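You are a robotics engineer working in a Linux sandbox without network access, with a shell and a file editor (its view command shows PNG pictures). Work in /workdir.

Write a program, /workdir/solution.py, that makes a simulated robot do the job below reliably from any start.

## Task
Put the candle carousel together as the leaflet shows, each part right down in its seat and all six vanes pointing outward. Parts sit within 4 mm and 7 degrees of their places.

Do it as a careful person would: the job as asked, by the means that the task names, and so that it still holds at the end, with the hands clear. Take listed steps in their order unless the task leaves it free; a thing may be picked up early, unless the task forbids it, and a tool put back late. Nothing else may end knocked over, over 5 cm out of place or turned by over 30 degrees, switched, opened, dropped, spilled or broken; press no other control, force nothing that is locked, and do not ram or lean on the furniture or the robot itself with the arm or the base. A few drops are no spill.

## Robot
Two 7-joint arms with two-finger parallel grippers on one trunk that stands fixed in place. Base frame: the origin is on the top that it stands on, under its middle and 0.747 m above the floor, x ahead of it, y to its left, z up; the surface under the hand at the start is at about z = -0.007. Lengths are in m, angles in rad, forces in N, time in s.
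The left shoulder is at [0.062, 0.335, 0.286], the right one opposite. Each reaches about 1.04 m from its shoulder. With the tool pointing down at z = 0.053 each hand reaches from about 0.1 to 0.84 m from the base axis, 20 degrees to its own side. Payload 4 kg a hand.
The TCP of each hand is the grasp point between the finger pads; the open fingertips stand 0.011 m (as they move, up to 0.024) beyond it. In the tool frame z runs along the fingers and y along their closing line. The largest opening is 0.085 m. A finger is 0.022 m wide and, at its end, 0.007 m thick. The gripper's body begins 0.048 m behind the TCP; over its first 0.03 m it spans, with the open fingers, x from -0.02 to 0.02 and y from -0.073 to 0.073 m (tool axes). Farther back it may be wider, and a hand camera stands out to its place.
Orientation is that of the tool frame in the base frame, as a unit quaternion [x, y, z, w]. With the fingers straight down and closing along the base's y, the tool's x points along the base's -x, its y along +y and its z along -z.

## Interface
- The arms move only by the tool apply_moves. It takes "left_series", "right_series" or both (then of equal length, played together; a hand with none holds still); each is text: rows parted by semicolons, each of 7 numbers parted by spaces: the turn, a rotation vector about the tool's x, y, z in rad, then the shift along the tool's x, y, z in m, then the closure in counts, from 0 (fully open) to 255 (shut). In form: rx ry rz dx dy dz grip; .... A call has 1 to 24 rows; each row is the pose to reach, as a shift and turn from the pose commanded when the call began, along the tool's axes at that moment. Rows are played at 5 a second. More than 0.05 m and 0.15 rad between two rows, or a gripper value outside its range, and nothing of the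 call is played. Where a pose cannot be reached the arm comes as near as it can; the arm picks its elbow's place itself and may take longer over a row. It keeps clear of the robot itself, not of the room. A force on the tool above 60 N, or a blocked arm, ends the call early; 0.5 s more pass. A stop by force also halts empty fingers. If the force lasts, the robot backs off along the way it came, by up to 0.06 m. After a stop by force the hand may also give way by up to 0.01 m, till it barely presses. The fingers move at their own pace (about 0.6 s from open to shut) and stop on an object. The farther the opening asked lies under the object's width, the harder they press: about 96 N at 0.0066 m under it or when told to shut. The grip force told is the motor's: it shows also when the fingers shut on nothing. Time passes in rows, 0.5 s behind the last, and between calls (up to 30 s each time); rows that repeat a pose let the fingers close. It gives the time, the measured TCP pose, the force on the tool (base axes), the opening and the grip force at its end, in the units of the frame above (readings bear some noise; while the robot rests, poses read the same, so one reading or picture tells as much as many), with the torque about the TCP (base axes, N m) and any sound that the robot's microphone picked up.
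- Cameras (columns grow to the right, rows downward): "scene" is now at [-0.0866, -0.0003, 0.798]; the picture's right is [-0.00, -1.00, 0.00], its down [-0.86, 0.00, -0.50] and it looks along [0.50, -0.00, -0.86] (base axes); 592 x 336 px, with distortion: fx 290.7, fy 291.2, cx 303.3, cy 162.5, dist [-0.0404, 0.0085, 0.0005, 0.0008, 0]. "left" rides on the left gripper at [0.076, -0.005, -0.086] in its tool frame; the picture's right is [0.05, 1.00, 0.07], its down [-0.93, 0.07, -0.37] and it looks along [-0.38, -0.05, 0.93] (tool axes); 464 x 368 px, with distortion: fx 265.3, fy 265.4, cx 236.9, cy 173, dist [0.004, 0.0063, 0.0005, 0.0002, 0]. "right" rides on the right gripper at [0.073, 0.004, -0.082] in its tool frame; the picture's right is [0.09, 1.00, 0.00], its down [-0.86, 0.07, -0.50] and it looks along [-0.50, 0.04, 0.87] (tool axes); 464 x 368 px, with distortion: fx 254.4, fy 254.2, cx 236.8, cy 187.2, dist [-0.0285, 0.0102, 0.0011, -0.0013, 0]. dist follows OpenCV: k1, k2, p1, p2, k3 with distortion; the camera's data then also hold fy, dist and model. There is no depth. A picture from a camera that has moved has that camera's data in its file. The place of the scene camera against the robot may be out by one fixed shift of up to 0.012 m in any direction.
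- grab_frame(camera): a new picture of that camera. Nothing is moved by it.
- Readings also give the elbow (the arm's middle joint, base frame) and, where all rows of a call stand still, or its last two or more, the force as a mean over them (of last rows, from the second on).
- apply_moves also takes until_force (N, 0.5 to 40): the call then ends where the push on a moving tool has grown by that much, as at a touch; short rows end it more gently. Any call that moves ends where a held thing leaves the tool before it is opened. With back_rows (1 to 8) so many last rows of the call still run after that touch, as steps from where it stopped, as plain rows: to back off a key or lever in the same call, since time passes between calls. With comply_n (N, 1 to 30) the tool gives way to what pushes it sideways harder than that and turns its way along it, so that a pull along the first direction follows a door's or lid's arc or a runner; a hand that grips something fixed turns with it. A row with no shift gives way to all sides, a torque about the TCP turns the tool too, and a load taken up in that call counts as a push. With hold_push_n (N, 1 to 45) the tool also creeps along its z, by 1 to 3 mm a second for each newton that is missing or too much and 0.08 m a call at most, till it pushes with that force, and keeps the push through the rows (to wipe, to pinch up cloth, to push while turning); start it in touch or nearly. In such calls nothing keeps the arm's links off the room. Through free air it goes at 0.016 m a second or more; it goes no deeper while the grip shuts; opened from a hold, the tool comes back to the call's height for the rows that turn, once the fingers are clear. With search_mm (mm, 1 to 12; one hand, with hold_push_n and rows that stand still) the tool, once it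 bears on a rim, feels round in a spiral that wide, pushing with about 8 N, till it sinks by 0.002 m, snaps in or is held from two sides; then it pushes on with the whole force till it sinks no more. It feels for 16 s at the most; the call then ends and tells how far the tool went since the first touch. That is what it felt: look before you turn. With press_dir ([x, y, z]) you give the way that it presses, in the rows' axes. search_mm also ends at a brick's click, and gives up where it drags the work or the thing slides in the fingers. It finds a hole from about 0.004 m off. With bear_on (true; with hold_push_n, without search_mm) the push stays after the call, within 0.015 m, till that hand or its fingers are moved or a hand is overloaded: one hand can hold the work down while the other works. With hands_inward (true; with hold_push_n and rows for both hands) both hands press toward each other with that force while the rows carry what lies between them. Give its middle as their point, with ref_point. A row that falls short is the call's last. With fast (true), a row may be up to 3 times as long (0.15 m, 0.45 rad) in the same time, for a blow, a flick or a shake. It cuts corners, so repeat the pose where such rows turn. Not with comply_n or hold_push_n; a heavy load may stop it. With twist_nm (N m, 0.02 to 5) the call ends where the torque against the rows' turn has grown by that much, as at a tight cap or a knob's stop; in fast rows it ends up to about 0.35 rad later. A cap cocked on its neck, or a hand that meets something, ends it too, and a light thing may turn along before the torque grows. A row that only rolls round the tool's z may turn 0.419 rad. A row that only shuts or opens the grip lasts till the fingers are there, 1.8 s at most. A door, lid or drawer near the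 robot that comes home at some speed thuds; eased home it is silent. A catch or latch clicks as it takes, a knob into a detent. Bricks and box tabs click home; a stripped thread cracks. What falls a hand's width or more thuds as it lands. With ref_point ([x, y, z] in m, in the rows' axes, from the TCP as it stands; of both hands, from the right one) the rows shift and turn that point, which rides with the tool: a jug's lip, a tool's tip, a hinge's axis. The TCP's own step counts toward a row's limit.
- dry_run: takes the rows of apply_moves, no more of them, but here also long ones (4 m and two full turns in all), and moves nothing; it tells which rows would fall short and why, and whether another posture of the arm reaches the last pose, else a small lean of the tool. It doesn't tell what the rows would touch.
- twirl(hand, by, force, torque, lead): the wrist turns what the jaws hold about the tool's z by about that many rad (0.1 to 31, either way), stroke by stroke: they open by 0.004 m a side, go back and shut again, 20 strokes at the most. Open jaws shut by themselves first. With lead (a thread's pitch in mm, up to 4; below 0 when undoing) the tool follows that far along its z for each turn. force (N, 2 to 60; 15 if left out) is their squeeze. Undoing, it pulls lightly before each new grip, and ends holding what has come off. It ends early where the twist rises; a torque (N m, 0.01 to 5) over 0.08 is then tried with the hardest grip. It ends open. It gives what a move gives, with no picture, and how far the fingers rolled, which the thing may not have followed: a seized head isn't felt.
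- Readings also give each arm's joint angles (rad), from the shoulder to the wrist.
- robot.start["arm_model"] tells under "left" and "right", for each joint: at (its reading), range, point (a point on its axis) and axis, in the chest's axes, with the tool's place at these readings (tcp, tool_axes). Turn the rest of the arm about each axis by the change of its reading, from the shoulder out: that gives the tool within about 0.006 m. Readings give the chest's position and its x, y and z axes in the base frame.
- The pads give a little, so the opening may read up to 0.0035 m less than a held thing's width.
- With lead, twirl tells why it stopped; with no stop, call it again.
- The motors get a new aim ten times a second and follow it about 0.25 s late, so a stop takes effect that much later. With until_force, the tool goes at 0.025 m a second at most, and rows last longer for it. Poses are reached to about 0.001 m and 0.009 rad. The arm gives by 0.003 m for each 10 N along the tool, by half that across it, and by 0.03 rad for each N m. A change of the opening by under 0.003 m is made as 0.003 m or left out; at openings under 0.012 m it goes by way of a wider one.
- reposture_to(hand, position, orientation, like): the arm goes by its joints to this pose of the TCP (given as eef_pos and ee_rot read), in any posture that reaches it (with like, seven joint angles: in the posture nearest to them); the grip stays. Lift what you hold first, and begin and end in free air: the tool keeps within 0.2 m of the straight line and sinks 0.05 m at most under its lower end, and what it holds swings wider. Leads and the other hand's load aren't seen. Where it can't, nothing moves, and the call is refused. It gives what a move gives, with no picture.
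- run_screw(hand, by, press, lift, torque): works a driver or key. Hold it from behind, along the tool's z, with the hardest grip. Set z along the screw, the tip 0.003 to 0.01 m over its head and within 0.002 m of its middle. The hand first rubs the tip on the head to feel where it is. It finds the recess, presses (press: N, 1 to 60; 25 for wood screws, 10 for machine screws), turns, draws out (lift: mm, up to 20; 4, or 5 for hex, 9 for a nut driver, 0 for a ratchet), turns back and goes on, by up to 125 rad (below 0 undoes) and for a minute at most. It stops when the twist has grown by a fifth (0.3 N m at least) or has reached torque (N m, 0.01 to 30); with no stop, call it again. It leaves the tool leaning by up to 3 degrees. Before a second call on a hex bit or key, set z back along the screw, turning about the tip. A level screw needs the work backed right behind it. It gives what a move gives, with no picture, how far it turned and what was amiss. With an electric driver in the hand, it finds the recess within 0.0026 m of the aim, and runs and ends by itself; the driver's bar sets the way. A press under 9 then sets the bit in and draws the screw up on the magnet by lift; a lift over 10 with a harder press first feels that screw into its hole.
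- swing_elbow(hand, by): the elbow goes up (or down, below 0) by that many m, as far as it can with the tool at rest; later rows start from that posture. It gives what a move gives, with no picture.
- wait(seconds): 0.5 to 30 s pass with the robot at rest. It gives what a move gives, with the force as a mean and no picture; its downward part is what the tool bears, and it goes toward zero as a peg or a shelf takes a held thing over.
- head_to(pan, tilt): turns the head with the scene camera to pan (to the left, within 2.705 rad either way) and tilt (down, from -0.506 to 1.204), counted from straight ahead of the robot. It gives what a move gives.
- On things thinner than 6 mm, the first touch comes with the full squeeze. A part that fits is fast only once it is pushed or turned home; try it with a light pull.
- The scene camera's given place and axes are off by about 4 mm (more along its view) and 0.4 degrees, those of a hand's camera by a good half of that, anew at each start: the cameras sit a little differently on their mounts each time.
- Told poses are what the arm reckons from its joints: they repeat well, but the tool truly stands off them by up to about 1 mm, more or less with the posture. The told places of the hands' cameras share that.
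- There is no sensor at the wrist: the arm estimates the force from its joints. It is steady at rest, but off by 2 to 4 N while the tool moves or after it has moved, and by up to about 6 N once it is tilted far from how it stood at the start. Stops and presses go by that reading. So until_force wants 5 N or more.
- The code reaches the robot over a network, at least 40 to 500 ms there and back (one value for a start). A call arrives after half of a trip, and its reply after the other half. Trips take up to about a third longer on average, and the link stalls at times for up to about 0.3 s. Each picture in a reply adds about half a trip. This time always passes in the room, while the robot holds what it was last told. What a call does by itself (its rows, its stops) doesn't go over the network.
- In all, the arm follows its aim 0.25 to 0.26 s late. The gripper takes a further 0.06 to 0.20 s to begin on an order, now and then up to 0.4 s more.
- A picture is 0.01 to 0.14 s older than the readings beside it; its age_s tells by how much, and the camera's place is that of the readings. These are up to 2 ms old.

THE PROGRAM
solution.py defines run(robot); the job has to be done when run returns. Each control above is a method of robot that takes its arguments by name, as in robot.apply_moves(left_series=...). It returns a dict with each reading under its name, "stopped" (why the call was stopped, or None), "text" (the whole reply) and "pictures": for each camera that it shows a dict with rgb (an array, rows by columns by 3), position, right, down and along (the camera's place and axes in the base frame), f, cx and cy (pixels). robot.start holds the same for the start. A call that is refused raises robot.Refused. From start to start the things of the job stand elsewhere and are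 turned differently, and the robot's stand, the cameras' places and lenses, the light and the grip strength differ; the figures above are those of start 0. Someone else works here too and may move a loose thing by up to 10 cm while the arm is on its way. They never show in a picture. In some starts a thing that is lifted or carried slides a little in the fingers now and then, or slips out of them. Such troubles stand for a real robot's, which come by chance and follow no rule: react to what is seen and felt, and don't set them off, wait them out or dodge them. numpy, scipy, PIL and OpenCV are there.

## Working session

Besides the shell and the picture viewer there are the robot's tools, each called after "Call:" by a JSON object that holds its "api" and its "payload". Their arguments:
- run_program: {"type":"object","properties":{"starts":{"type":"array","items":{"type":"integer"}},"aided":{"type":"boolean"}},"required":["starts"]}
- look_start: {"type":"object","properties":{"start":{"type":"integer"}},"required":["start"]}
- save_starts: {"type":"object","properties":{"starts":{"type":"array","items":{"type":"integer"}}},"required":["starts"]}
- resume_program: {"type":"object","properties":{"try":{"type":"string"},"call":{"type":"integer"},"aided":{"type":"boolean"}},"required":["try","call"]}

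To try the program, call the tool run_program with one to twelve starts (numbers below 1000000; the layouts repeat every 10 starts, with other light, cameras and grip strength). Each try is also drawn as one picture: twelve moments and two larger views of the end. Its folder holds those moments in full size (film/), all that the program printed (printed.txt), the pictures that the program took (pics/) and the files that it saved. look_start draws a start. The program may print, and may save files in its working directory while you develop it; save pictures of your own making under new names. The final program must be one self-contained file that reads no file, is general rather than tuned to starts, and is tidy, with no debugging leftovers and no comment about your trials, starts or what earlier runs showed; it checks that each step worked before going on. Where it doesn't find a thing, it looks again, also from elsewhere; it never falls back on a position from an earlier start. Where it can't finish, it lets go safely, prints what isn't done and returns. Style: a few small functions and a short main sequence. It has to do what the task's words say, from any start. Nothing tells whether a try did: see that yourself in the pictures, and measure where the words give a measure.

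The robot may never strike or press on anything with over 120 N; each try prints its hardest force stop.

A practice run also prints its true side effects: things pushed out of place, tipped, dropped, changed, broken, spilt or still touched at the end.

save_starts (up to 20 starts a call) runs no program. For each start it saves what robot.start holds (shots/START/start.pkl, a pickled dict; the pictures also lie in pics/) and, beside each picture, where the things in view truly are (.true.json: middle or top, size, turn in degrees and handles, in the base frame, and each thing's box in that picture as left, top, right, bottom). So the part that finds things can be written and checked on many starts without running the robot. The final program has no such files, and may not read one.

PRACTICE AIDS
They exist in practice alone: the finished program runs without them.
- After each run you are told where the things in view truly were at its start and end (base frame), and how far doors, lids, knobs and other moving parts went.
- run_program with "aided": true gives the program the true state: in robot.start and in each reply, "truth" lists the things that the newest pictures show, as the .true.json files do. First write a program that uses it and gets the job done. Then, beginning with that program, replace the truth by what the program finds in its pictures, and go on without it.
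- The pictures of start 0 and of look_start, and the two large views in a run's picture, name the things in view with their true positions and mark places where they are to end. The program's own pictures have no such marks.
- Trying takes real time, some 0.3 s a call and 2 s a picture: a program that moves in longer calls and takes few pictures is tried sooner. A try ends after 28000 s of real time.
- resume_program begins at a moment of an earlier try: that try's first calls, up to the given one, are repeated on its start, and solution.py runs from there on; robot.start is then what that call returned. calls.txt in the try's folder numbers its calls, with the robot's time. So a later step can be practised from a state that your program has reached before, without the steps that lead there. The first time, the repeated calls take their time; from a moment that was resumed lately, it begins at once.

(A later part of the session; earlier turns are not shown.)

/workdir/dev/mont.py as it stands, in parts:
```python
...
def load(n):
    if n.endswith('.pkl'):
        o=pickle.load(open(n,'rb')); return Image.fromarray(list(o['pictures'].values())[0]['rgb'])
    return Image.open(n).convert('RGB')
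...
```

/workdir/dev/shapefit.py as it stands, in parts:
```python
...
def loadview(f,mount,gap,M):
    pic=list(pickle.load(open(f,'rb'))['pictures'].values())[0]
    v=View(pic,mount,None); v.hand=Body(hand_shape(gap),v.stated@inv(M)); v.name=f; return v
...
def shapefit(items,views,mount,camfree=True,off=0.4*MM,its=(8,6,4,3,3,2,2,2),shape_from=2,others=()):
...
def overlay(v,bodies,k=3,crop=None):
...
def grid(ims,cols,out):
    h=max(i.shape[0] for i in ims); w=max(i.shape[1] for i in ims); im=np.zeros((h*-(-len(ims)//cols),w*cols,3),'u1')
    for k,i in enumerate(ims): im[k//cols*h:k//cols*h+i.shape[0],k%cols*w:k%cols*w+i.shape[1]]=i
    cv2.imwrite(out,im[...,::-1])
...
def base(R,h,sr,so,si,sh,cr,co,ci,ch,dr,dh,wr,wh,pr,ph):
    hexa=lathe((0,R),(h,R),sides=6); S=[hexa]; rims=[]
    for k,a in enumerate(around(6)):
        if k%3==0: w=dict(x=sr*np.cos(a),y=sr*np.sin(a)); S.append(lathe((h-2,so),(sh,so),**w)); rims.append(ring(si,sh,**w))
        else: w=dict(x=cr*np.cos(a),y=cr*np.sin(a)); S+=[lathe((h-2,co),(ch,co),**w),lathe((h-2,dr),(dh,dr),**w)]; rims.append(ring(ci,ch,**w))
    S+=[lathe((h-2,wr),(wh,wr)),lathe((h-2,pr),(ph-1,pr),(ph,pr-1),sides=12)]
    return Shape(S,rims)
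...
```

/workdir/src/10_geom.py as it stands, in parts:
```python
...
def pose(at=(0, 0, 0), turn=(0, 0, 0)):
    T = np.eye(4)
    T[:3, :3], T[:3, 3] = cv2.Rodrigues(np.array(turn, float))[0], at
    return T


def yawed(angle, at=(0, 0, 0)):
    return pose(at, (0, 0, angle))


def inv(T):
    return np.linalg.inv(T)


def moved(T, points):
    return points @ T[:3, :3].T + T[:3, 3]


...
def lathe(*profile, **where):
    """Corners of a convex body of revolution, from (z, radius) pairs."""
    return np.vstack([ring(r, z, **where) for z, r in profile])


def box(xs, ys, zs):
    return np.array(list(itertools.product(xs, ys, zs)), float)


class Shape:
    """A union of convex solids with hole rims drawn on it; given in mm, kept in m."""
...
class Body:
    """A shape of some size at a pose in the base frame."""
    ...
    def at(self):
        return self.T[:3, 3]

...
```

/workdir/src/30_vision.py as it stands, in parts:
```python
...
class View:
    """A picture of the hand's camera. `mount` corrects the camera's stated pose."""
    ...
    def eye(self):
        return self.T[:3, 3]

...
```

```bash
cd /workdir && cat dev/lib0.py dev/kin.py dev/mont.py dev/rect.py && cat solution.py | tail -90
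```

```text
import numpy as np, cv2, pickle, time
from scipy.spatial.transform import Rotation as Rot, Slerp

def unit(v):
    v=np.asarray(v,float); return v/np.linalg.norm(v)
class Cam:
    def __init__(s,p):
        s.rgb=p['rgb']; s.p=np.array(p['position'],float)
        R=np.array([p['right'],p['down'],p['along']],float).T
        u,_,vt=np.linalg.svd(R); s.R=u@vt
        s.K=np.array([[p['f'],0,p['cx']],[0,p.get('fy',p['f']),p['cy']],[0,0,1.]])
        s.d=np.array(p.get('dist',[0]*5),float)
    def proj(s,P):
        q=(np.asarray(P,float).reshape(-1,3)-s.p)@s.R
        return cv2.projectPoints(q,np.zeros(3),np.zeros(3),s.K,s.d)[0].reshape(-1,2)
    def ray(s,uv):
        n=cv2.undistortPoints(np.asarray(uv,float).reshape(-1,1,2),s.K,s.d).reshape(-1,2)
        return np.c_[n,np.ones(len(n))]@s.R.T
    def on(s,uv,z):
        r=s.ray(uv); return s.p+r*((z-s.p[2])/r[:,2:3])
def down(yaw):
    return Rot.from_euler('z',yaw).as_matrix()@np.diag([-1.,1,-1])
class Arm:
    def __init__(s,robot,side):
        s.r=robot; s.side=side; s.grip=0; s.upd(robot.start)
        pic=robot.start['pictures'].get(side) or robot.grab_frame(camera=side)['pictures'][side]
        c=Cam(pic); s.cp=s.R.T@(c.p-s.p); s.cR=s.R.T@c.R
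    def upd(s,o):
        s.o=o; s.p=np.array(o[s.side+'_eef_pos']); s.R=Rot.from_quat(o[s.side+'_ee_rot']).as_matrix()
        s.F=np.array(o[s.side+'_contact_force']); s.gap=o[s.side+'_finger_gap']; return o
    def rows(s,p,R,step=0.045,turn=0.14):
        dp=s.R.T@(np.asarray(p)-s.p); rv=Rot.from_matrix(s.R.T@R).as_rotvec()
        n=max(1,int(np.ceil(max(np.linalg.norm(dp)/step,np.linalg.norm(rv)/turn))))
        return [np.r_[rv*k/n,dp*k/n] for k in range(1,n+1)]
    def text(s,rows): return ';'.join(' '.join('%.5f'%x for x in r)+' %d'%s.grip for r in rows)
    def go(s,p,R=None,step=0.045,hold=0,**kw):
        R=s.R if R is None else R
        while True:
            rows=s.rows(p,R,step); rows+=[rows[-1]]*hold
            o=s.upd(s.r.apply_moves(**{s.side+'_series':s.text(rows[:24])},**kw))
            if o['stopped'] or len(rows)<=24: break
        e=s.p-p
        print(s.side,'go err',np.round(e*1000,1),np.round(Rot.from_matrix(s.R@R.T).as_rotvec(),4),o['stopped'],'F',s.F,'t',o['clock'],o[s.side+'_joint angles'])
        return o
    def look(s,eye,at,up):
        z=unit(np.asarray(at)-eye); x=unit(np.cross(z,up)); y=np.cross(z,x)
        R=np.c_[x,y,z]@s.cR.T
        return np.asarray(eye)-R@s.cp,R
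    def snap(s,name):
        o=s.r.grab_frame(camera=s.side)
        pickle.dump(o,open(name+'.pkl','wb'))
        return o
def rot(v):
    return cv2.Rodrigues(np.asarray(v,float))[0]
def rotvec(R):
    return Rot.from_matrix(R).as_rotvec()
class Kin:
    def __init__(s,start,side):
        m=start['arm_model'][side]; C=np.array(start['chest axes']).T; c=np.array(start['chest position'])
        s.at=np.array(m['at']); s.lo,s.hi=np.array(m['range']).T
        s.pt=np.array(m['point'])@C.T+c; s.ax=np.array(m['axis'])@C.T; s.ax/=np.linalg.norm(s.ax,axis=1)[:,None]
        s.tcp=C@m['tcp']+c; s.R=C@np.array(m['tool_axes']).T
    def fk(s,q):
        R=np.eye(3); t=np.zeros(3); P=np.empty((7,3)); A=np.empty((7,3))
        for i in range(7):
            P[i]=R@s.pt[i]+t; A[i]=R@s.ax[i]
            r=rot(A[i]*(q[i]-s.at[i])); R=r@R; t=r@(t-P[i])+P[i]
        return R@s.tcp+t,R@s.R,P,A
def Rz(a): return rot([0,0,a])
def Ry(a): return rot([0,a,0])
def Rx(a): return rot([a,0,0])
def ik(side,p,R,sw=0.0):
    m=1 if side=='left' else -1
    L1,L2=0.4208,0.3144
    w=np.asarray(p)-0.3095*R[:,2]-[0.06,0.33*m,0.2857]; d=np.linalg.norm(w)
    if not 0.25<d<0.73: return None
    q4=np.arccos((d*d-L1*L1-L2*L2)/(2*L1*L2)); a=np.arctan2(L2*np.sin(q4),L1+L2*np.cos(q4))
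    U=rot(w/d*sw)@Rz(np.arctan2(w[1],w[0]))@Ry(np.arccos(w[2]/d)-a)
    def zyz(M):
        a,b,c=Rot.from_matrix(M).as_euler('ZYZ'); wrap=lambda x:(x+np.pi)%(2*np.pi)-np.pi
        return (a,b,c),(wrap(a+np.pi),-b,wrap(c+np.pi))
    s=min(zyz(U),key=lambda e:abs(e[2]))
    t=min(zyz((U@Ry(q4)).T@R@Rz(np.pi)),key=lambda e:abs(e[0]))
    return np.array([-m*s[0],s[1],m*s[2],q4,m*t[0],t[1],m*t[2]])
def jump(s,p,R,sw=0.0):
    q=ik(s.side,p,R,sw)
    try: o=s.upd(s.r.reposture_to(hand=s.side,position=list(map(float,p)),orientation=list(map(float,Rot.from_matrix(R).as_quat())),like=list(map(float,q))))
    except s.r.Refused as e: print('REFUSED',e); return None
    print(s.side,'jump err',np.round((s.p-p)*1000,1),np.round(rotvec(s.R@R.T),4),o['stopped'],'t',o['clock'],o[s.side+'_joint angles'],np.round(q,2))
    return o
Arm.jump=jump
def grip(s,g,n=1):
    s.grip=g; o=s.upd(s.r.apply_moves(**{s.side+'_series':s.text([np.zeros(6)]*n)})); print('grip',g,s.gap,o[s.side+'_grip_force'],o['stopped'],s.p,o['clock']); return o
Arm.jaw=grip
import sys,pickle,glob
from PIL import Image, ImageDraw
def load(n):
    if n.endswith('.pkl'):
        o=pickle.load(open(n,'rb')); return Image.fromarray(list(o['pictures'].values())[0]['rgb'])
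    return Image.open(n).convert('RGB')
out,cols,sc=sys.argv[1],int(sys.argv[2]),float(sys.argv[3]); fs=sys.argv[4:]
crop=None
if fs[0].startswith('crop='): crop=[int(x) for x in fs[0][5:].split(',')]; fs=fs[1:]
ims=[load(f) for f in fs]
if crop: ims=[i.crop(crop) for i in ims]
w=int(max(i.width for i in ims)*sc); h=int(max(i.height for i in ims)*sc)
im=Image.new('RGB',(w*cols,h*-(-len(ims)//cols)))
for k,i in enumerate(ims):
    i=i.resize((int(i.width*sc),int(i.height*sc)),Image.LANCZOS); ImageDraw.Draw(i).text((3,3),fs[k].split('/')[-1],fill=(255,255,0))
    im.paste(i,((k%cols)*w,(k//cols)*h))
im.save(out)
exec(open('dev/lib0.py').read()); exec(open('dev/kin.py').read())
def load(f):
    o=pickle.load(open(f,'rb')); return Cam(list(o['pictures'].values())[0])
def rect(c,O,a,b,ra,rb,k=10,gam=0.6,grid=5):
    A,B=np.meshgrid(np.arange(ra[0]*k,ra[1]*k)/k/1000,np.arange(rb[0]*k,rb[1]*k)/k/1000)
    P=O+A[...,None]*a+B[...,None]*b
    q=(P.reshape(-1,3)-c.p)@c.R; x=q[:,0]/q[:,2]; y=q[:,1]/q[:,2]; r=x*x+y*y; d=c.d; g=1+d[0]*r+d[1]*r*r
    uv=np.c_[(x*g+2*d[2]*x*y+d[3]*(r+2*x*x))*c.K[0,0]+c.K[0,2],(y*g+d[2]*(r+2*y*y)+2*d[3]*x*y)*c.K[1,1]+c.K[1,2]].reshape(*A.shape,2).astype('f4')
    im=cv2.remap(c.rgb,uv,None,cv2.INTER_CUBIC); im=(255*(im/255)**gam).astype('u1'); ov=im.copy()
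    for t in range(ra[0],ra[1]):
        if t%grid==0: cv2.line(ov,((t-ra[0])*k,0),((t-ra[0])*k,9999),(0,255,255),1)
    for t in range(rb[0],rb[1]):
        if t%grid==0: cv2.line(ov,(0,(t-rb[0])*k),(9999,(t-rb[0])*k),(0,255,255),1)
    im=cv2.addWeighted(im,.65,ov,.35,0)
    for t in range(ra[0],ra[1]):
        if t%10==0: cv2.putText(im,str(t),((t-ra[0])*k+2,12),0,.45,(255,0,255),1)
    for t in range(rb[0],rb[1]):
        if t%10==0: cv2.putText(im,str(t),(2,(t-rb[0])*k-2),0,.45,(255,0,255),1)
    return im
def side(f,ra,rb,k=10):
    c=load(f+'.pkl'); o=pickle.load(open(f+'.pose','rb')); p=np.array(o['right_eef_pos']); R=Rot.from_quat(o['right_ee_rot']).as_matrix()
    a=-R[:,2]; b=unit(np.cross(p-c.p,a)); return rect(c,p,a,b,ra,rb,k)
def stack(rows,out):
    W=max(sum(i.shape[1]+4 for i in r) for r in rows); H=sum(max(i.shape[0] for i in r)+4 for r in rows); im=np.zeros((H,W,3),'u1'); y=0
    for r in rows:
        x=0
        for i in r: im[y:y+i.shape[0],x:x+i.shape[1]]=i; x+=i.shape[1]+4
        y+=max(i.shape[0] for i in r)+4
    cv2.imwrite(out,im[...,::-1])
        n=max(1,int(np.ceil(max(np.linalg.norm(dp)/step,np.linalg.norm(rv)/turn))))
        return [np.r_[rv*k/n,dp*k/n] for k in range(1,n+1)]
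    def text(s,rows): return ';'.join(' '.join('%.5f'%x for x in r)+' %d'%s.grip for r in rows)
    def go(s,p,R=None,step=0.045,hold=0,**kw):
        R=s.R if R is None else R
        while True:
            rows=s.rows(p,R,step); rows+=[rows[-1]]*hold
            o=s.upd(s.r.apply_moves(**{s.side+'_series':s.text(rows[:24])},**kw))
            if o['stopped'] or len(rows)<=24: break
        e=s.p-p
        print(s.side,'go err',np.round(e*1000,1),np.round(Rot.from_matrix(s.R@R.T).as_rotvec(),4),o['stopped'],'F',s.F,'t',o['clock'],o[s.side+'_joint angles'])
        return o
    def look(s,eye,at,up):
        z=unit(np.asarray(at)-eye); x=unit(np.cross(z,up)); y=np.cross(z,x)
        R=np.c_[x,y,z]@s.cR.T
        return np.asarray(eye)-R@s.cp,R
    def snap(s,name):
        o=s.r.grab_frame(camera=s.side)
        pickle.dump(o,open(name+'.pkl','wb'))
        return o
def rot(v):
    return cv2.Rodrigues(np.asarray(v,float))[0]
def rotvec(R):
    return Rot.from_matrix(R).as_rotvec()
class Kin:
    def __init__(s,start,side):
        m=start['arm_model'][side]; C=np.array(start['chest axes']).T; c=np.array(start['chest position'])
        s.at=np.array(m['at']); s.lo,s.hi=np.array(m['range']).T
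        s.pt=np.array(m['point'])@C.T+c; s.ax=np.array(m['axis'])@C.T; s.ax/=np.linalg.norm(s.ax,axis=1)[:,None]
        s.tcp=C@m['tcp']+c; s.R=C@np.array(m['tool_axes']).T
    def fk(s,q):
        R=np.eye(3); t=np.zeros(3); P=np.empty((7,3)); A=np.empty((7,3))
        for i in range(7):
            P[i]=R@s.pt[i]+t; A[i]=R@s.ax[i]
            r=rot(A[i]*(q[i]-s.at[i])); R=r@R; t=r@(t-P[i])+P[i]
        return R@s.tcp+t,R@s.R,P,A
def Rz(a): return rot([0,0,a])
def Ry(a): return rot([0,a,0])
def Rx(a): return rot([a,0,0])
def ik(side,p,R,sw=0.0):
    m=1 if side=='left' else -1
    L1,L2=0.4208,0.3144
    w=np.asarray(p)-0.3095*R[:,2]-[0.06,0.33*m,0.2857]; d=np.linalg.norm(w)
    if not 0.25<d<0.73: return None
    q4=np.arccos((d*d-L1*L1-L2*L2)/(2*L1*L2)); a=np.arctan2(L2*np.sin(q4),L1+L2*np.cos(q4))
    U=rot(w/d*sw)@Rz(np.arctan2(w[1],w[0]))@Ry(np.arccos(w[2]/d)-a)
    def zyz(M):
        a,b,c=Rot.from_matrix(M).as_euler('ZYZ'); wrap=lambda x:(x+np.pi)%(2*np.pi)-np.pi
        return (a,b,c),(wrap(a+np.pi),-b,wrap(c+np.pi))
    s=min(zyz(U),key=lambda e:abs(e[2]))
    t=min(zyz((U@Ry(q4)).T@R@Rz(np.pi)),key=lambda e:abs(e[0]))
    return np.array([-m*s[0],s[1],m*s[2],q4,m*t[0],t[1],m*t[2]])
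def jump(s,p,R,sw=0.0):
    q=ik(s.side,p,R,sw)
    try: o=s.upd(s.r.reposture_to(hand=s.side,position=list(map(float,p)),orientation=list(map(float,Rot.from_matrix(R).as_quat())),like=list(map(float,q))))
    except s.r.Refused as e: print('REFUSED',e); return None
    print(s.side,'jump err',np.round((s.p-p)*1000,1),np.round(rotvec(s.R@R.T),4),o['stopped'],'t',o['clock'],o[s.side+'_joint angles'],np.round(q,2))
    return o
Arm.jump=jump
def grip(s,g,n=1):
    s.grip=g; o=s.upd(s.r.apply_moves(**{s.side+'_series':s.text([np.zeros(6)]*n)})); print('grip',g,s.gap,o[s.side+'_grip_force'],o['stopped'],s.p,o['clock']); return o
Arm.jaw=grip
def run(robot):
    A=Arm(robot,'right'); L=Arm(robot,'left')
    T={}
    for t in robot.start['truth']: T.setdefault(t['name'],[]).append(t)
    pickle.dump(robot.start,open('start.pkl','wb'))
    L.go([0.35,0.55,0.35],down(-0.3))
    def view(eye,at):
        eye=np.array(eye); up=np.r_[eye[:2]-[0.06,-0.33],0]; p,R=A.look(eye,at,up)
        if ik('right',p,R) is None or not A.jump(p,R): A.go(p,R)
    A.jump([0.45,-0.2,0.35],down(np.pi))
    for i,(e,a) in enumerate([((.65,-.35),(.72,-.33)),((.68,-.1),(.68,-.2)),((.5,-.2),(.48,-.2)),((.5,.1),(.4,.05)),((.3,.17),(.22,.13)),((.28,-.12),(.2,-.03))]):
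        view([*e,0.48],[*a,0]); A.snap('survey%d'%i)
    b=np.array(T['carousel base'][0]['centre'])
    p,R=L.look(np.array([b[0]+0.12,b[1]-0.05,0.33]),b+[0.0,-0.43,0.1],[0,0,1])
    A.jump([0.25,-0.15,0.3],down(np.pi+0.8))
    L.jump([0.5,0.2,0.35],down(-1.3)); L.go(p,R); L.snap('leaf'); L.go([0.5,0.2,0.35],down(-1.3)); L.go([0.35,0.55,0.35],down(-0.3))
    for k,(yaw,tilt,h) in enumerate([(1.7,.5,.09),(3.8,-.15,.14),(5.9,.5,.09),(4.8,0,.2),(2.7,0.2,.17)]):
        R=down(yaw)@Ry(tilt); A.jump(b+[0,0,0.28],R); A.go(b+[0,0,h],R); A.snap('base%d'%k); A.go(b+[0,0,0.28],R)
    t=np.array(T['turntable'][0]['centre']); R=down(4.3); A.jump(t+[0,0,.25],R); A.go(t+[0,0,.11],R); A.snap('turn'); A.go(t+[0,0,.25],R)
    vs=sorted(T['vane'],key=lambda t:-t['tilt']); t=vs[0] if vs[0]['tilt']>5 else vs[2]; c=np.array(t['centre']); out=unit(np.r_[c[:2]-[0.06,-0.33],0]); far=np.linalg.norm(c[:2]-[0.06,-0.33])
    for k,yaw in enumerate([0.9,2.4,3.9,5.4]):
        R=rot(np.cross(out,[0,0,1])*max(0,(far-0.6)*3))@down(yaw); A.jump(c-R[:,2]*0.2,R); A.go(c-R[:,2]*0.06,R); A.snap('vane%d'%k); A.go(c-R[:,2]*0.2,R)
    if abs(b[0]-0.416)<0.001:
        O=np.array([0.45,-0.1,0.3]); RL=np.array([[1.,0,0],[0,0,1],[0,-1,0]]).T
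        A.jump(O-[0,0,.07],down(np.pi)); L.jump([0.35,0.3,0.3],down(np.pi)); L.jump(O-RL@[0.04,0,0.2],RL)
        for j,(yaw,g) in enumerate([(np.pi,200),(np.pi/2,200),(np.pi/2,0)]):
            A.go(O-[0,0,.07],down(yaw)); A.jaw(g); L.snap('hand%d'%j); pickle.dump(A.o,open('hand%d.pose'%j,'wb'))
    print('\n'*700+' '*3000)
```

```bash
cd /workdir && ls runs/005_start1 runs/006_start21 runs/004_start1 runs/003_start1 && python dev/mont.py v/a.png 3 1.2 runs/005_start1/vane_top.pkl runs/005_start1/vane_grip.pkl runs/005_start1/vane_side?.pkl runs/003_start1/rack.pkl runs/003_start1/rack2.pkl runs/005_start1/vane_own1.pkl
```

```text
runs/003_start1:
base.pkl
beam.pkl
calls.txt
film
film.png
hub.pkl
leaf.pkl
leaf0.pkl
leaf1.pkl
leaf2.pkl
leaf3.pkl
pics
printed.txt
rack.pkl
rack2.pkl
solution.py

runs/004_start1:
beam_grip.pkl
beam_side0.pkl
beam_side0.pose
beam_top.pkl
beam_under.pkl
beam_under.pose
calls.txt
candle_grip.pkl
candle_side0.pkl
candle_side0.pose
candle_top.pkl
candle_under.pkl
candle_under.pose
film
film.png
fir_grip.pkl
fir_side0.pkl
fir_side0.pose
fir_top.pkl
fir_under.pkl
fir_under.pose
hub_grip.pkl
hub_side0.pkl
hub_side0.pose
hub_top.pkl
hub_under.pkl
hub_under.pose
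leaf.pkl
pics
post_grip.pkl
post_side0.pkl
post_side0.pose
post_side1.pkl
post_side1.pose
post_top.pkl
post_under.pkl
post_under.pose
printed.txt
snowman_grip.pkl
snowman_side0.pkl
snowman_side0.pose
snowman_top.pkl
snowman_under.pkl
snowman_under.pose
solution.py
trunk.pkl
trunk2.pkl
turntable_grip.pkl
turntable_side0.pkl
turntable_side0.pose
turntable_side1.pkl
turntable_side1.pose
turntable_top.pkl
turntable_under.pkl
turntable_under.pose
vane_grip.pkl
vane_side0.pkl
vane_side0.pose
vane_top.pkl
vane_under.pkl
vane_under.pose

runs/005_start1:
base0.pkl
base1.pkl
base2.pkl
base3.pkl
base4.pkl
base5.pkl
basec0.pkl
basec1.pkl
basec2.pkl
basec3.pkl
basec4.pkl
basec5.pkl
beam_grip.pkl
beam_top.pkl
beam_under.pkl
beam_under.pose
beam_under2.pkl
calls.txt
film
film.png
fir_grip.pkl
fir_top.pkl
fir_under.pkl
fir_under.pose
fir_under2.pkl
hub_grip.pkl
hub_top.pkl
hub_under.pkl
hub_under.pose
hub_under2.pkl
pics
printed.txt
snowman_grip.pkl
snowman_top.pkl
snowman_under.pkl
snowman_under.pose
snowman_under2.pkl
solution.py
vane_grip.pkl
vane_own1.pkl
vane_own2.pkl
vane_own3.pkl
vane_own4.pkl
vane_side1.pkl
vane_side1.pose
vane_side2.pkl
vane_side2.pose
vane_side3.pkl
vane_side3.pose
vane_side4.pkl
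vane_side4.pose
vane_top.pkl
vane_under.pkl
vane_under.pose
vane_under2.pkl

runs/006_start21:
base0.pkl
base1.pkl
base2.pkl
base3.pkl
base4.pkl
calls.txt
film
film.png
hand0.pkl
hand0.pose
hand1.pkl
hand1.pose
hand2.pkl
hand2.pose
leaf.pkl
pics
printed.txt
solution.py
start.pkl
survey0.pkl
survey1.pkl
survey2.pkl
survey3.pkl
survey4.pkl
survey5.pkl
turn.pkl
vane0.pkl
vane1.pkl
vane2.pkl
vane3.pkl
```

View /workdir/v/a.png

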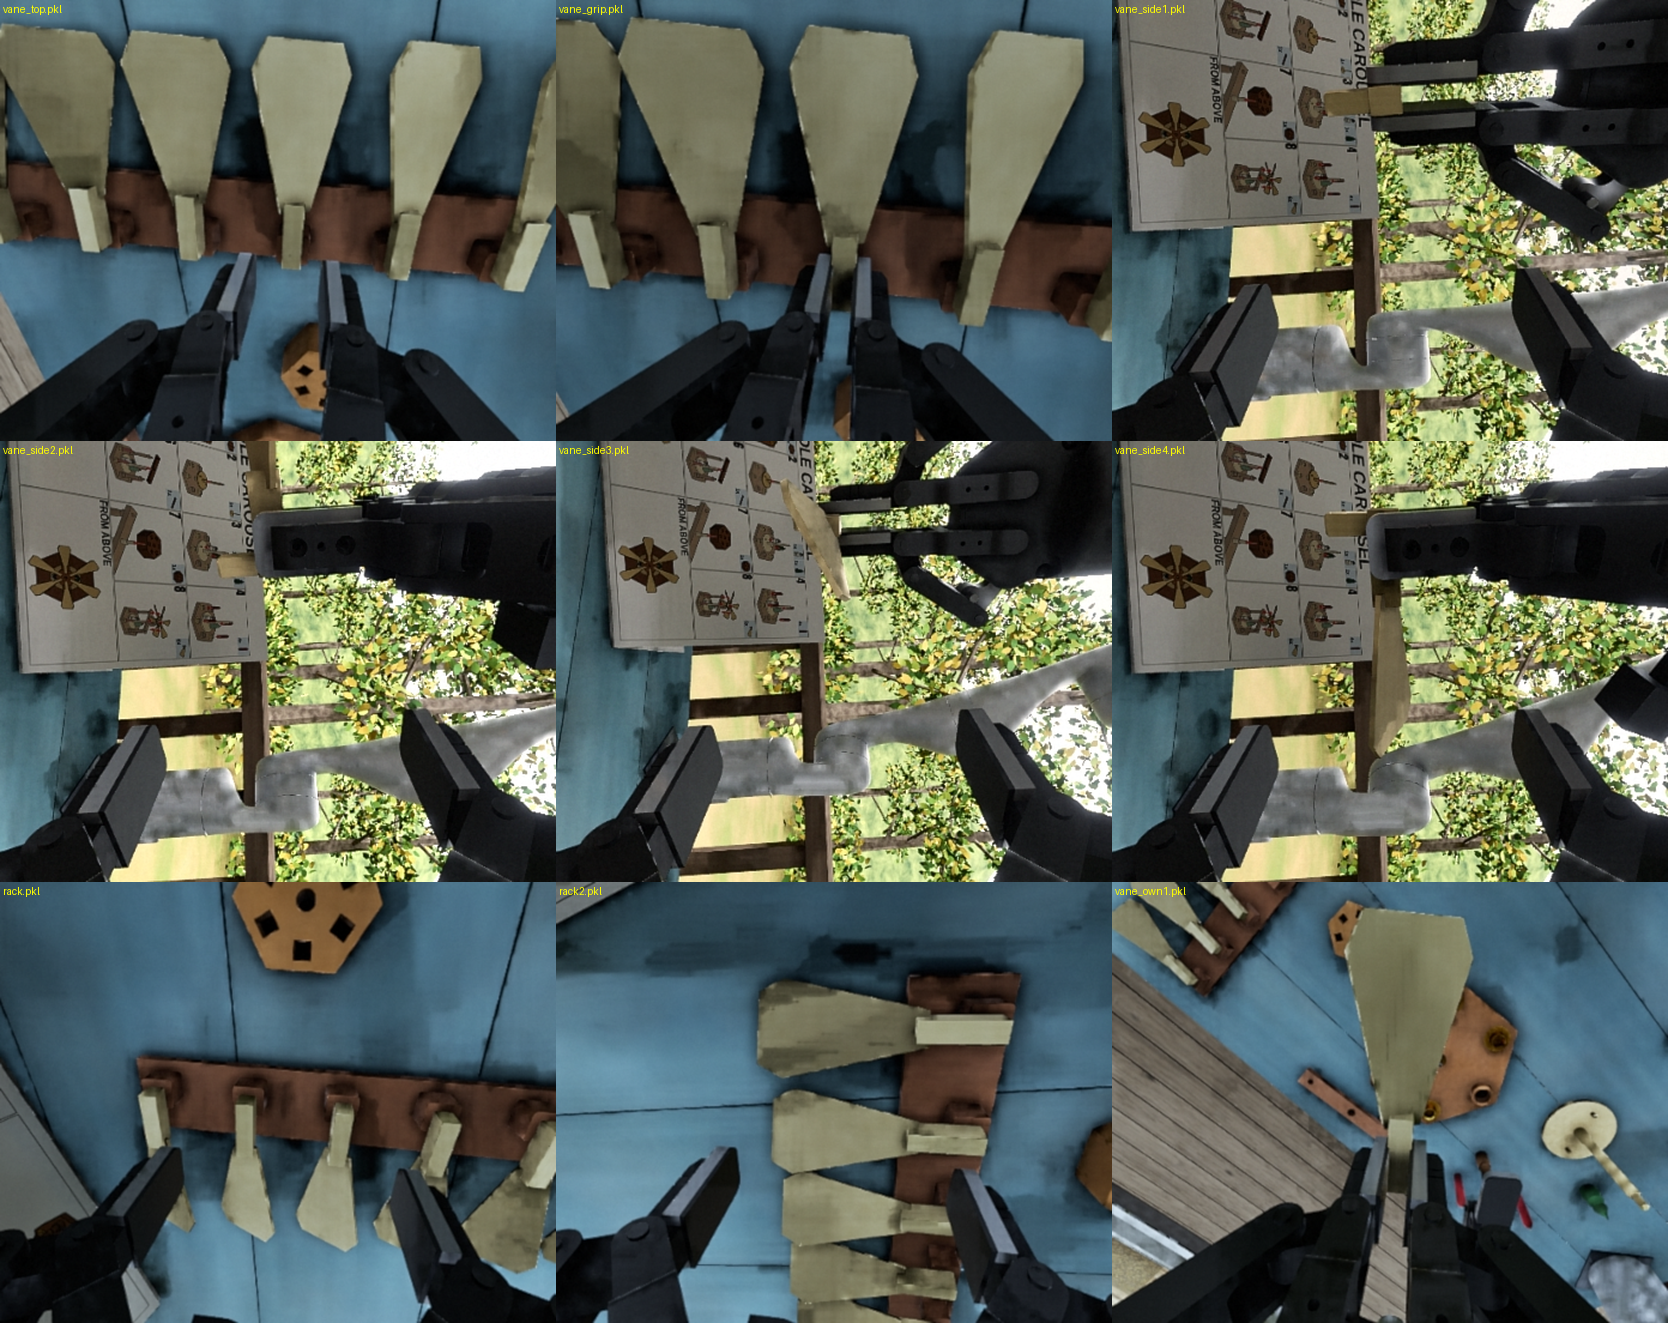

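```bash
cd /workdir && python - <<'E'
import pickle
for st in (21,22,25):
    o=pickle.load(open(f'runs/006_start{st}/start.pkl','rb'))
    print(st)
    for t in o['truth']: print('  ',{k:v for k,v in t.items() if k not in('box','boxes')})
import json,glob
f=glob.glob('shots/1/pics/*scene*true.json'); print(f)
for t in json.load(open(f[0])): print(t)
E
python dev/mont.py v/a.png 4 1 runs/006_start21/vane?.pkl runs/006_start22/vane?.pkl runs/006_start25/vane?.pkl runs/006_start21/hand?.pkl runs/006_start21/turn.pkl
```

```text
21
   {'name': 'carousel base', 'centre': [0.416, -0.053, 0.018], 'size': [0.205, 0.18, 0.041], 'yaw': 146.0, 'tilt': 0, 'foot_top_z': [-0.002, 0.039]}
   {'name': 'turntable', 'centre': [0.205, 0.044, 0.073], 'size': [0.096, 0.096, 0.152], 'yaw': 164.0, 'tilt': 0, 'foot_top_z': [-0.002, 0.149]}
   {'name': 'toy fir', 'centre': [0.159, 0.152, 0.027], 'size': [0.027, 0.027, 0.06], 'yaw': -58.0, 'tilt': 0, 'foot_top_z': [-0.002, 0.057]}
   {'name': 'toy snowman', 'centre': [0.124, -0.099, 0.026], 'size': [0.025, 0.025, 0.057], 'yaw': 76.0, 'tilt': 0, 'foot_top_z': [-0.002, 0.054]}
   {'name': 'turned post', 'centre': [0.332, 0.106, 0.062], 'size': [0.019, 0.019, 0.129], 'yaw': 157.0, 'tilt': 0, 'foot_top_z': [-0.002, 0.126]}
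   {'name': 'turned post', 'centre': [0.41, 0.163, 0.062], 'size': [0.019, 0.019, 0.129], 'yaw': 121.0, 'tilt': 0, 'foot_top_z': [-0.002, 0.126]}
   {'name': 'cross beam', 'centre': [0.538, 0.043, 0.003], 'size': [0.181, 0.025, 0.012], 'yaw': 143.0, 'tilt': 0, 'foot_top_z': [-0.002, 0.009]}
   {'name': 'small candle', 'centre': [0.363, 0.151, 0.031], 'size': [0.013, 0.013, 0.067], 'yaw': 129.0, 'tilt': 0, 'foot_top_z': [-0.002, 0.065]}
   {'name': 'small candle', 'centre': [0.262, 0.178, 0.031], 'size': [0.013, 0.013, 0.067], 'yaw': 129.0, 'tilt': 0, 'foot_top_z': [-0.002, 0.065]}
   {'name': 'small candle', 'centre': [0.327, 0.244, 0.031], 'size': [0.013, 0.013, 0.067], 'yaw': 141.0, 'tilt': 0, 'foot_top_z': [-0.002, 0.065]}
   {'name': 'small candle', 'centre': [0.304, 0.159, 0.031], 'size': [0.013, 0.013, 0.067], 'yaw': 167.0, 'tilt': 0, 'foot_top_z': [-0.002, 0.065]}
   {'name': 'vane hub', 'centre': [0.528, -0.196, 0.01], 'size': [0.056, 0.064, 0.025], 'yaw': -47.0, 'tilt': 0, 'foot_top_z': [-0.002, 0.023]}
   {'name': 'vane', 'centre': [0.768, -0.17, 0.019], 'size': [0.105, 0.041, 0.032], 'yaw': -46.0, 'tilt': 3, 'foot_top_z': [0.001, 0.037]}
   {'name': 'vane', 'centre': [0.729, -0.208, 0.019], 'size': [0.105, 0.041, 0.032], 'yaw': -46.0, 'tilt': 3, 'foot_top_z': [0.001, 0.037]}
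   {'name': 'vane', 'centre': [0.69, -0.245, 0.019], 'size': [0.105, 0.041, 0.032], 'yaw': -46.0, 'tilt': 3, 'foot_top_z': [0.001, 0.037]}
   {'name': 'vane', 'centre': [0.651, -0.282, 0.019], 'size': [0.105, 0.041, 0.032], 'yaw': -46.0, 'tilt': 3, 'foot_top_z': [0.001, 0.037]}
22
   {'name': 'carousel base', 'centre': [0.389, -0.102, 0.014], 'size': [0.197, 0.173, 0.04], 'yaw': 127.0, 'tilt': 0, 'foot_top_z': [-0.006, 0.034]}
   {'name': 'turntable', 'centre': [0.198, 0.04, 0.067], 'size': [0.092, 0.092, 0.146], 'yaw': 150.0, 'tilt': 0, 'foot_top_z': [-0.006, 0.14]}
   {'name': 'toy fir', 'centre': [0.217, -0.204, 0.023], 'size': [0.026, 0.026, 0.057], 'yaw': 32.0, 'tilt': 0, 'foot_top_z': [-0.006, 0.052]}
   {'name': 'toy snowman', 'centre': [0.191, 0.189, 0.022], 'size': [0.024, 0.024, 0.054], 'yaw': 158.0, 'tilt': 0, 'foot_top_z': [-0.006, 0.049]}
   {'name': 'turned post', 'centre': [0.325, 0.063, 0.056], 'size': [0.018, 0.018, 0.124], 'yaw': 142.0, 'tilt': 0, 'foot_top_z': [-0.006, 0.118]}
   {'name': 'turned post', 'centre': [0.26, 0.144, 0.056], 'size': [0.018, 0.018, 0.124], 'yaw': 163.0, 'tilt': 0, 'foot_top_z': [-0.006, 0.118]}
   {'name': 'cross beam', 'centre': [0.565, 0.002, 0.0], 'size': [0.174, 0.024, 0.011], 'yaw': 117.0, 'tilt': 0, 'foot_top_z': [-0.006, 0.005]}
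   {'name': 'small candle', 'centre': [0.436, 0.146, 0.027], 'size': [0.013, 0.013, 0.065], 'yaw': 166.0, 'tilt': 0, 'foot_top_z': [-0.006, 0.059]}
   {'name': 'small candle', 'centre': [0.365, 0.198, 0.027], 'size': [0.013, 0.013, 0.065], 'yaw': 107.0, 'tilt': 0, 'foot_top_z': [-0.006, 0.059]}
   {'name': 'small candle', 'centre': [0.334, 0.13, 0.027], 'size': [0.013, 0.013, 0.065], 'yaw': 165.0, 'tilt': 0, 'foot_top_z': [-0.006, 0.059]}
   {'name': 'small candle', 'centre': [0.306, 0.245, 0.027], 'size': [0.013, 0.013, 0.065], 'yaw': 159.0, 'tilt': 0, 'foot_top_z': [-0.006, 0.059]}
   {'name': 'vane hub', 'centre': [0.488, -0.244, 0.006], 'size': [0.054, 0.062, 0.024], 'yaw': 172.0, 'tilt': 0, 'foot_top_z': [-0.006, 0.018]}
   {'name': 'vane', 'centre': [0.732, -0.362, 0.001], 'size': [0.101, 0.04, 0.03], 'yaw': 35.0, 'tilt': 27, 'foot_top_z': [-0.031, 0.032]}
   {'name': 'vane', 'centre': [0.716, -0.2, 0.015], 'size': [0.101, 0.04, 0.03], 'yaw': -44.0, 'tilt': 3, 'foot_top_z': [-0.003, 0.033]}
   {'name': 'vane', 'centre': [0.68, -0.237, 0.015], 'size': [0.101, 0.04, 0.03], 'yaw': -44.0, 'tilt': 3, 'foot_top_z': [-0.003, 0.033]}
   {'name': 'vane', 'centre': [0.644, -0.274, 0.015], 'size': [0.101, 0.04, 0.03], 'yaw': -44.0, 'tilt': 3, 'foot_top_z': [-0.003, 0.033]}
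25
   {'name': 'carousel base', 'centre': [0.34, -0.17, 0.013], 'size': [0.209, 0.183, 0.042], 'yaw': 118.0, 'tilt': 0, 'foot_top_z': [-0.008, 0.034]}
   {'name': 'turntable', 'centre': [0.137, -0.064, 0.069], 'size': [0.098, 0.098, 0.155], 'yaw': -52.0, 'tilt': 0, 'foot_top_z': [-0.008, 0.147]}
   {'name': 'toy fir', 'centre': [0.059, 0.078, 0.022], 'size': [0.027, 0.027, 0.061], 'yaw': 149.0, 'tilt': 0, 'foot_top_z': [-0.008, 0.053]}
   {'name': 'toy snowman', 'centre': [0.129, 0.077, 0.021], 'size': [0.025, 0.025, 0.058], 'yaw': 95.0, 'tilt': 0, 'foot_top_z': [-0.008, 0.05]}
   {'name': 'turned post', 'centre': [0.288, 0.035, 0.058], 'size': [0.02, 0.02, 0.131], 'yaw': 159.0, 'tilt': 0, 'foot_top_z': [-0.008, 0.123]}
   {'name': 'turned post', 'centre': [0.207, 0.071, 0.058], 'size': [0.02, 0.02, 0.131], 'yaw': 160.0, 'tilt': 0, 'foot_top_z': [-0.008, 0.123]}
   {'name': 'cross beam', 'centre': [0.432, -0.01, -0.002], 'size': [0.184, 0.025, 0.012], 'yaw': -37.0, 'tilt': 0, 'foot_top_z': [-0.008, 0.004]}
   {'name': 'small candle', 'centre': [0.337, 0.062, 0.026], 'size': [0.014, 0.014, 0.069], 'yaw': 162.0, 'tilt': 0, 'foot_top_z': [-0.008, 0.061]}
   {'name': 'small candle', 'centre': [0.263, 0.004, 0.026], 'size': [0.014, 0.014, 0.069], 'yaw': 104.0, 'tilt': 0, 'foot_top_z': [-0.008, 0.061]}
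   {'name': 'small candle', 'centre': [0.265, 0.066, 0.026], 'size': [0.014, 0.014, 0.069], 'yaw': 173.0, 'tilt': 0, 'foot_top_z': [-0.008, 0.061]}
   {'name': 'small candle', 'centre': [0.254, 0.155, 0.026], 'size': [0.014, 0.014, 0.069], 'yaw': 131.0, 'tilt': 0, 'foot_top_z': [-0.008, 0.061]}
   {'name': 'vane hub', 'centre': [0.598, -0.117, 0.005], 'size': [0.057, 0.066, 0.025], 'yaw': -99.0, 'tilt': 0, 'foot_top_z': [-0.008, 0.017]}
   {'name': 'vane', 'centre': [0.766, -0.233, -0.001], 'size': [0.107, 0.042, 0.032], 'yaw': -20.0, 'tilt': 27, 'foot_top_z': [-0.035, 0.032]}
   {'name': 'vane', 'centre': [0.663, -0.244, 0.014], 'size': [0.107, 0.042, 0.032], 'yaw': -40.0, 'tilt': 3, 'foot_top_z': [-0.005, 0.033]}
   {'name': 'vane', 'centre': [0.628, -0.286, 0.014], 'size': [0.107, 0.042, 0.032], 'yaw': -40.0, 'tilt': 3, 'foot_top_z': [-0.005, 0.033]}
   {'name': 'vane', 'centre': [0.593, -0.329, 0.014], 'size': [0.107, 0.042, 0.032], 'yaw': -40.0, 'tilt': 3, 'foot_top_z': [-0.005, 0.033]}
['shots/1/pics/000_scene.true.json']
time_s
things
```

View /workdir/v/a.png

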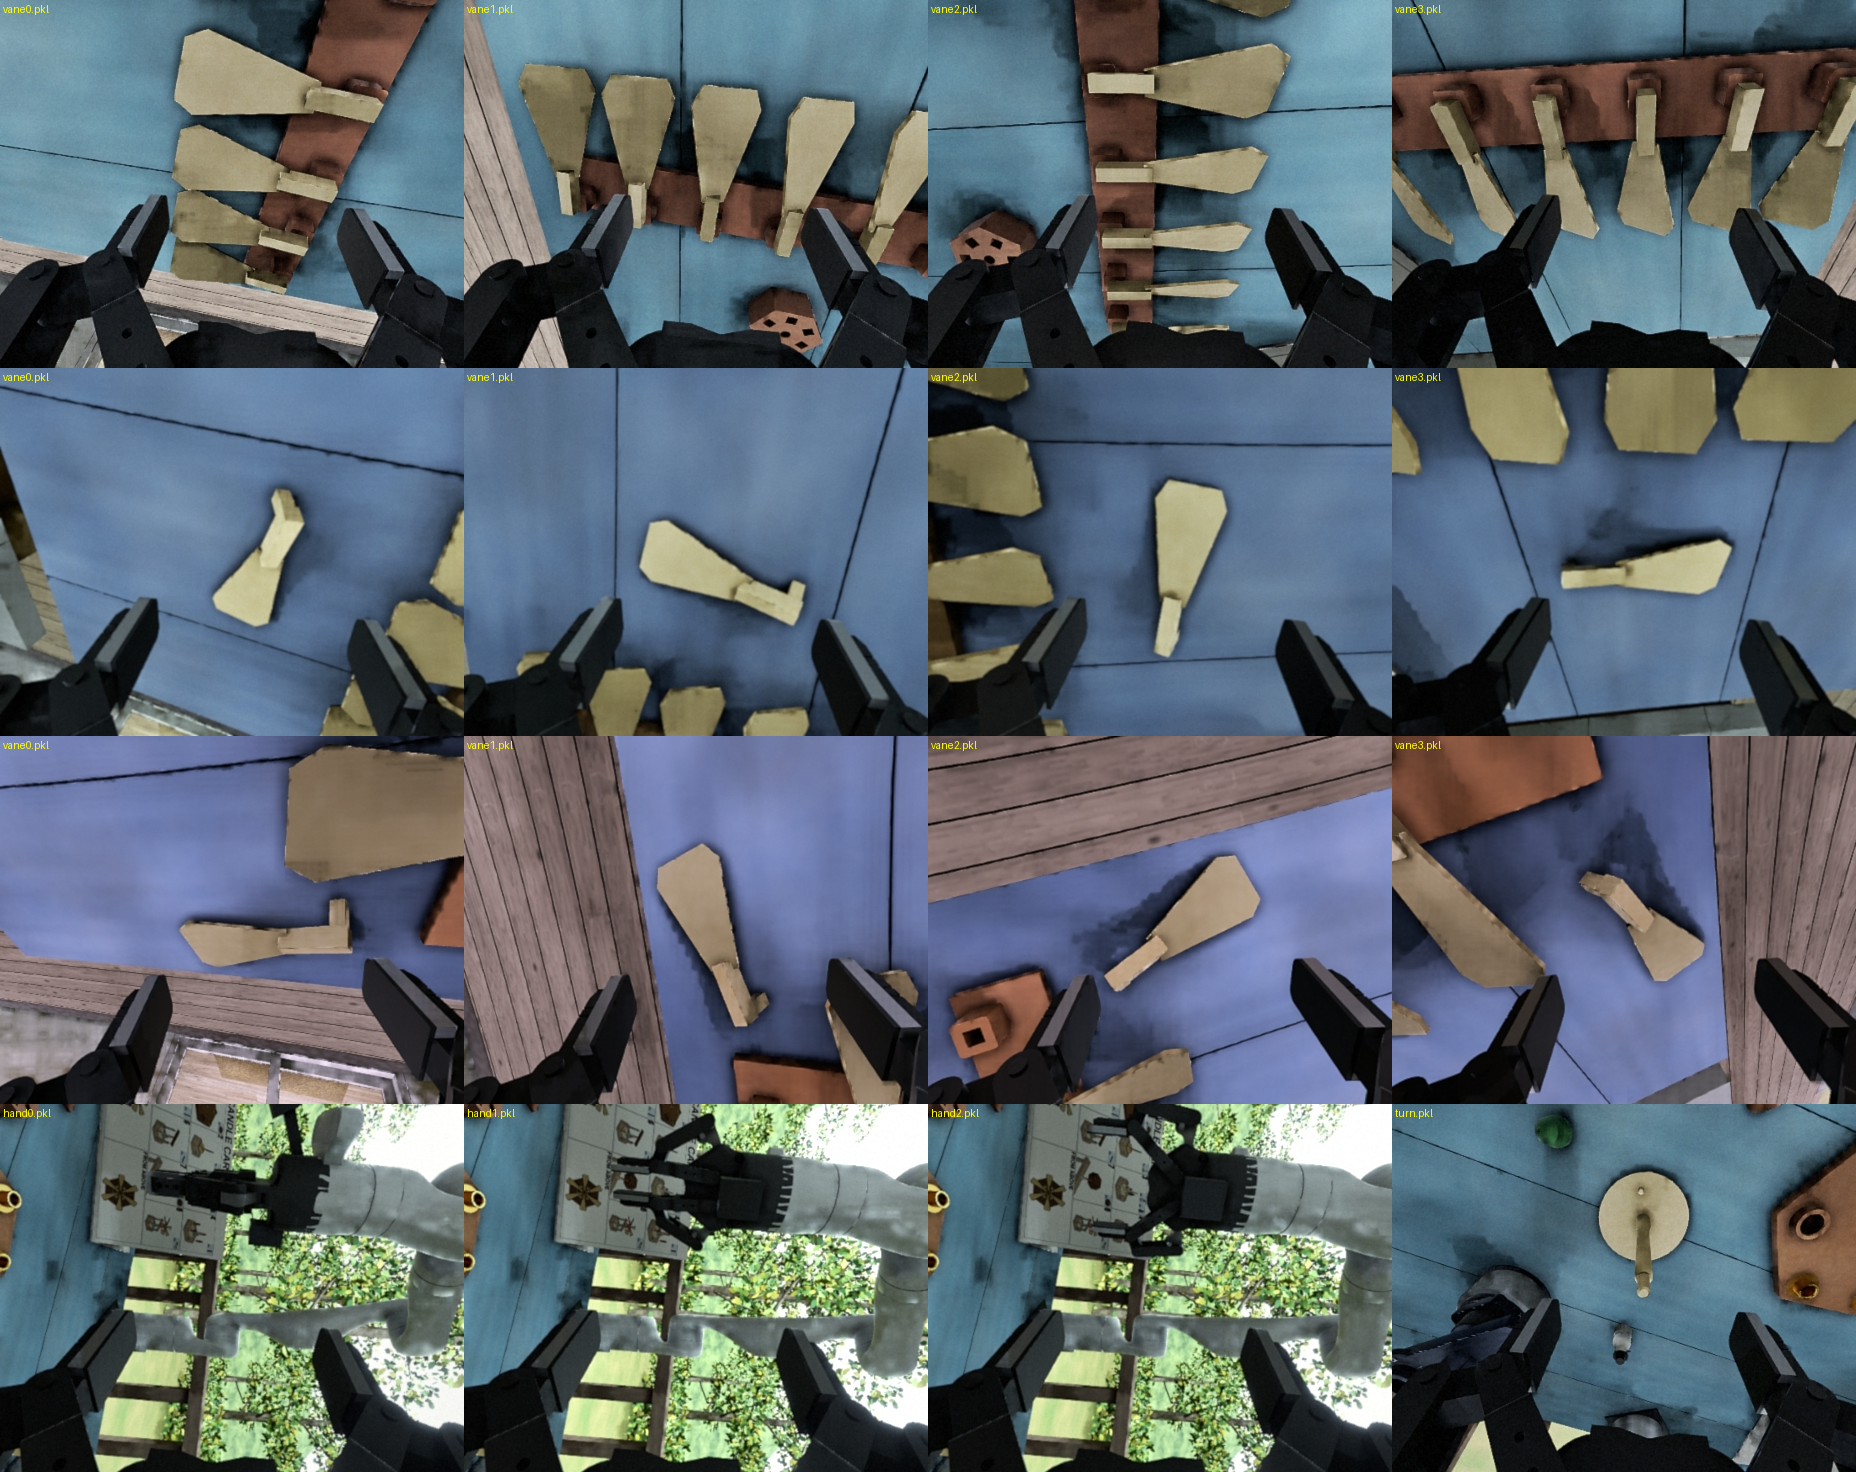

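```bash
cd /workdir && cat >> dev/shapefit.py <<'E'
def vane(x0,x1,bw,bh,pw,pl,xa,wa,xb,wb,xc,wc,th,zb,tw):
    blade=np.array([[x,s*w,t*th] for x,w in((xa,wa),(xb,wb),(xc,wc)) for s in(1,-1) for t in(1,-1)])
    return Shape([box((x0,x1),(-bw,bw),(0,bh)),np.vstack([box((-pw,pw),(-pw,pw),(1.2-pl,2)),box((1-pw,pw-1),(1-pw,pw-1),(-pl,))]),moved(pose((0,0,zb),(np.radians(tw),0,0)),blade)])
def rack(x0,x1,L,h,pitch,so,sh):
    ys=(np.arange(6)-2.5)*pitch
    return Shape([box((x0,x1),(-L,L),(0,h))]+[box((-so,so),(y-so,y+so),(h-2,sh)) for y in ys])
def turntable(R,h,br,bh,sr,sh,tr,th,px,pr,ph):
    return Shape([lathe((0,R),(h,R),sides=48),lathe((h-2,br),(bh,br),(bh+5,sr)),lathe((bh,sr),(sh,sr)),lathe((sh-2,tr),(th-2,tr),(th,tr-1.25))]+[lathe((h-2,pr),(ph-1.5,pr),(ph,pr-1),x=x,sides=12) for x in(px,-px)])
def mountof2(st,side='right'):
    o=pickle.load(open(f'runs/006_start{st}/start.pkl','rb')); v=View(o['pictures'][side],np.eye(4),None)
    return inv(pose(o[side+'_eef_pos'],Rotation.from_quat(o[side+'_ee_rot']).as_rotvec()))@v.stated
E
cat > dev/cal3.py <<'E'
exec(open('dev/shapefit.py').read())
M=mountof2(21); mount=np.eye(4); D='runs/006_start21/'
views=[loadview(f,mount,0.085,M) for f in sorted(glob.glob(D+'base*.pkl'))]
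Pb=dict(R=103.56,h=16.08,sr=74.82,so=14.57,si=10.42,sh=30.63,cr=76.77,co=9.75,ci=6.89,ch=31.43,dr=16.4,dh=19.13,wr=9.63,wh=19.83,pr=2.96,ph=41)
B=Body(base(**Pb),yawed(np.radians(146),(.416,-.053,-.0024)))
shapefit([(base,Pb,[],[(B,FLATZ)])],views,mount,its=(10,8,8,6,6,4,4,3,3,2,2,2))
pickle.dump(mount,open('dev/mount21.pkl','wb'))
vv=[loadview(f,mount,0.085,M) for f in sorted(glob.glob(D+'vane*.pkl'))]
Pv=dict(x0=-4.8,x1=32,bw=4.8,bh=11,pw=3.9,pl=15,xa=28,wa=9,xb=89,wb=23,xc=100,wc=16.5,th=1.5,zb=5.5,tw=-30)
import sys; Pv['tw']=float(sys.argv[1])
yaw=np.radians(-46); Vs=[Body(vane(**Pv),yawed(yaw,np.array([.651,-.282,.019])+k*np.array([.039,.0374,0]))@pose(turn=(0,.05,0))@pose((-.0475,0,-.001))) for k in range(-1,5)]
Pr=dict(x0=-14,x1=32,L=152,h=8,pitch=54,so=8.5,sh=22); Rk=Body(rack(**Pr),yawed(yaw,np.r_[np.mean([v.at for v in Vs],0)[:2],B.at[2]]))
grid([overlay(v,Vs+[Rk],2) for v in vv],2,'v/a.png')
E
python dev/cal3.py 30
```

```text
median res 0.20693837851285934 mount [-0.6 -0.4  1. ] [ 3.52 -2.53  0.37] f -0.0005417619793877446
offs rms [0.12 0.19 0.18] [0.21 0.24 0.22]
base R=103.56, h=16.08, sr=74.82, so=14.57, si=10.42, sh=30.63, cr=76.77, co=9.75, ci=6.89, ch=31.43, dr=16.40, dh=19.13, wr=9.63, wh=19.83, pr=2.96, ph=41.00
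    [415.32 -52.53  -3.06] [145.85  -0.     0.  ]
```

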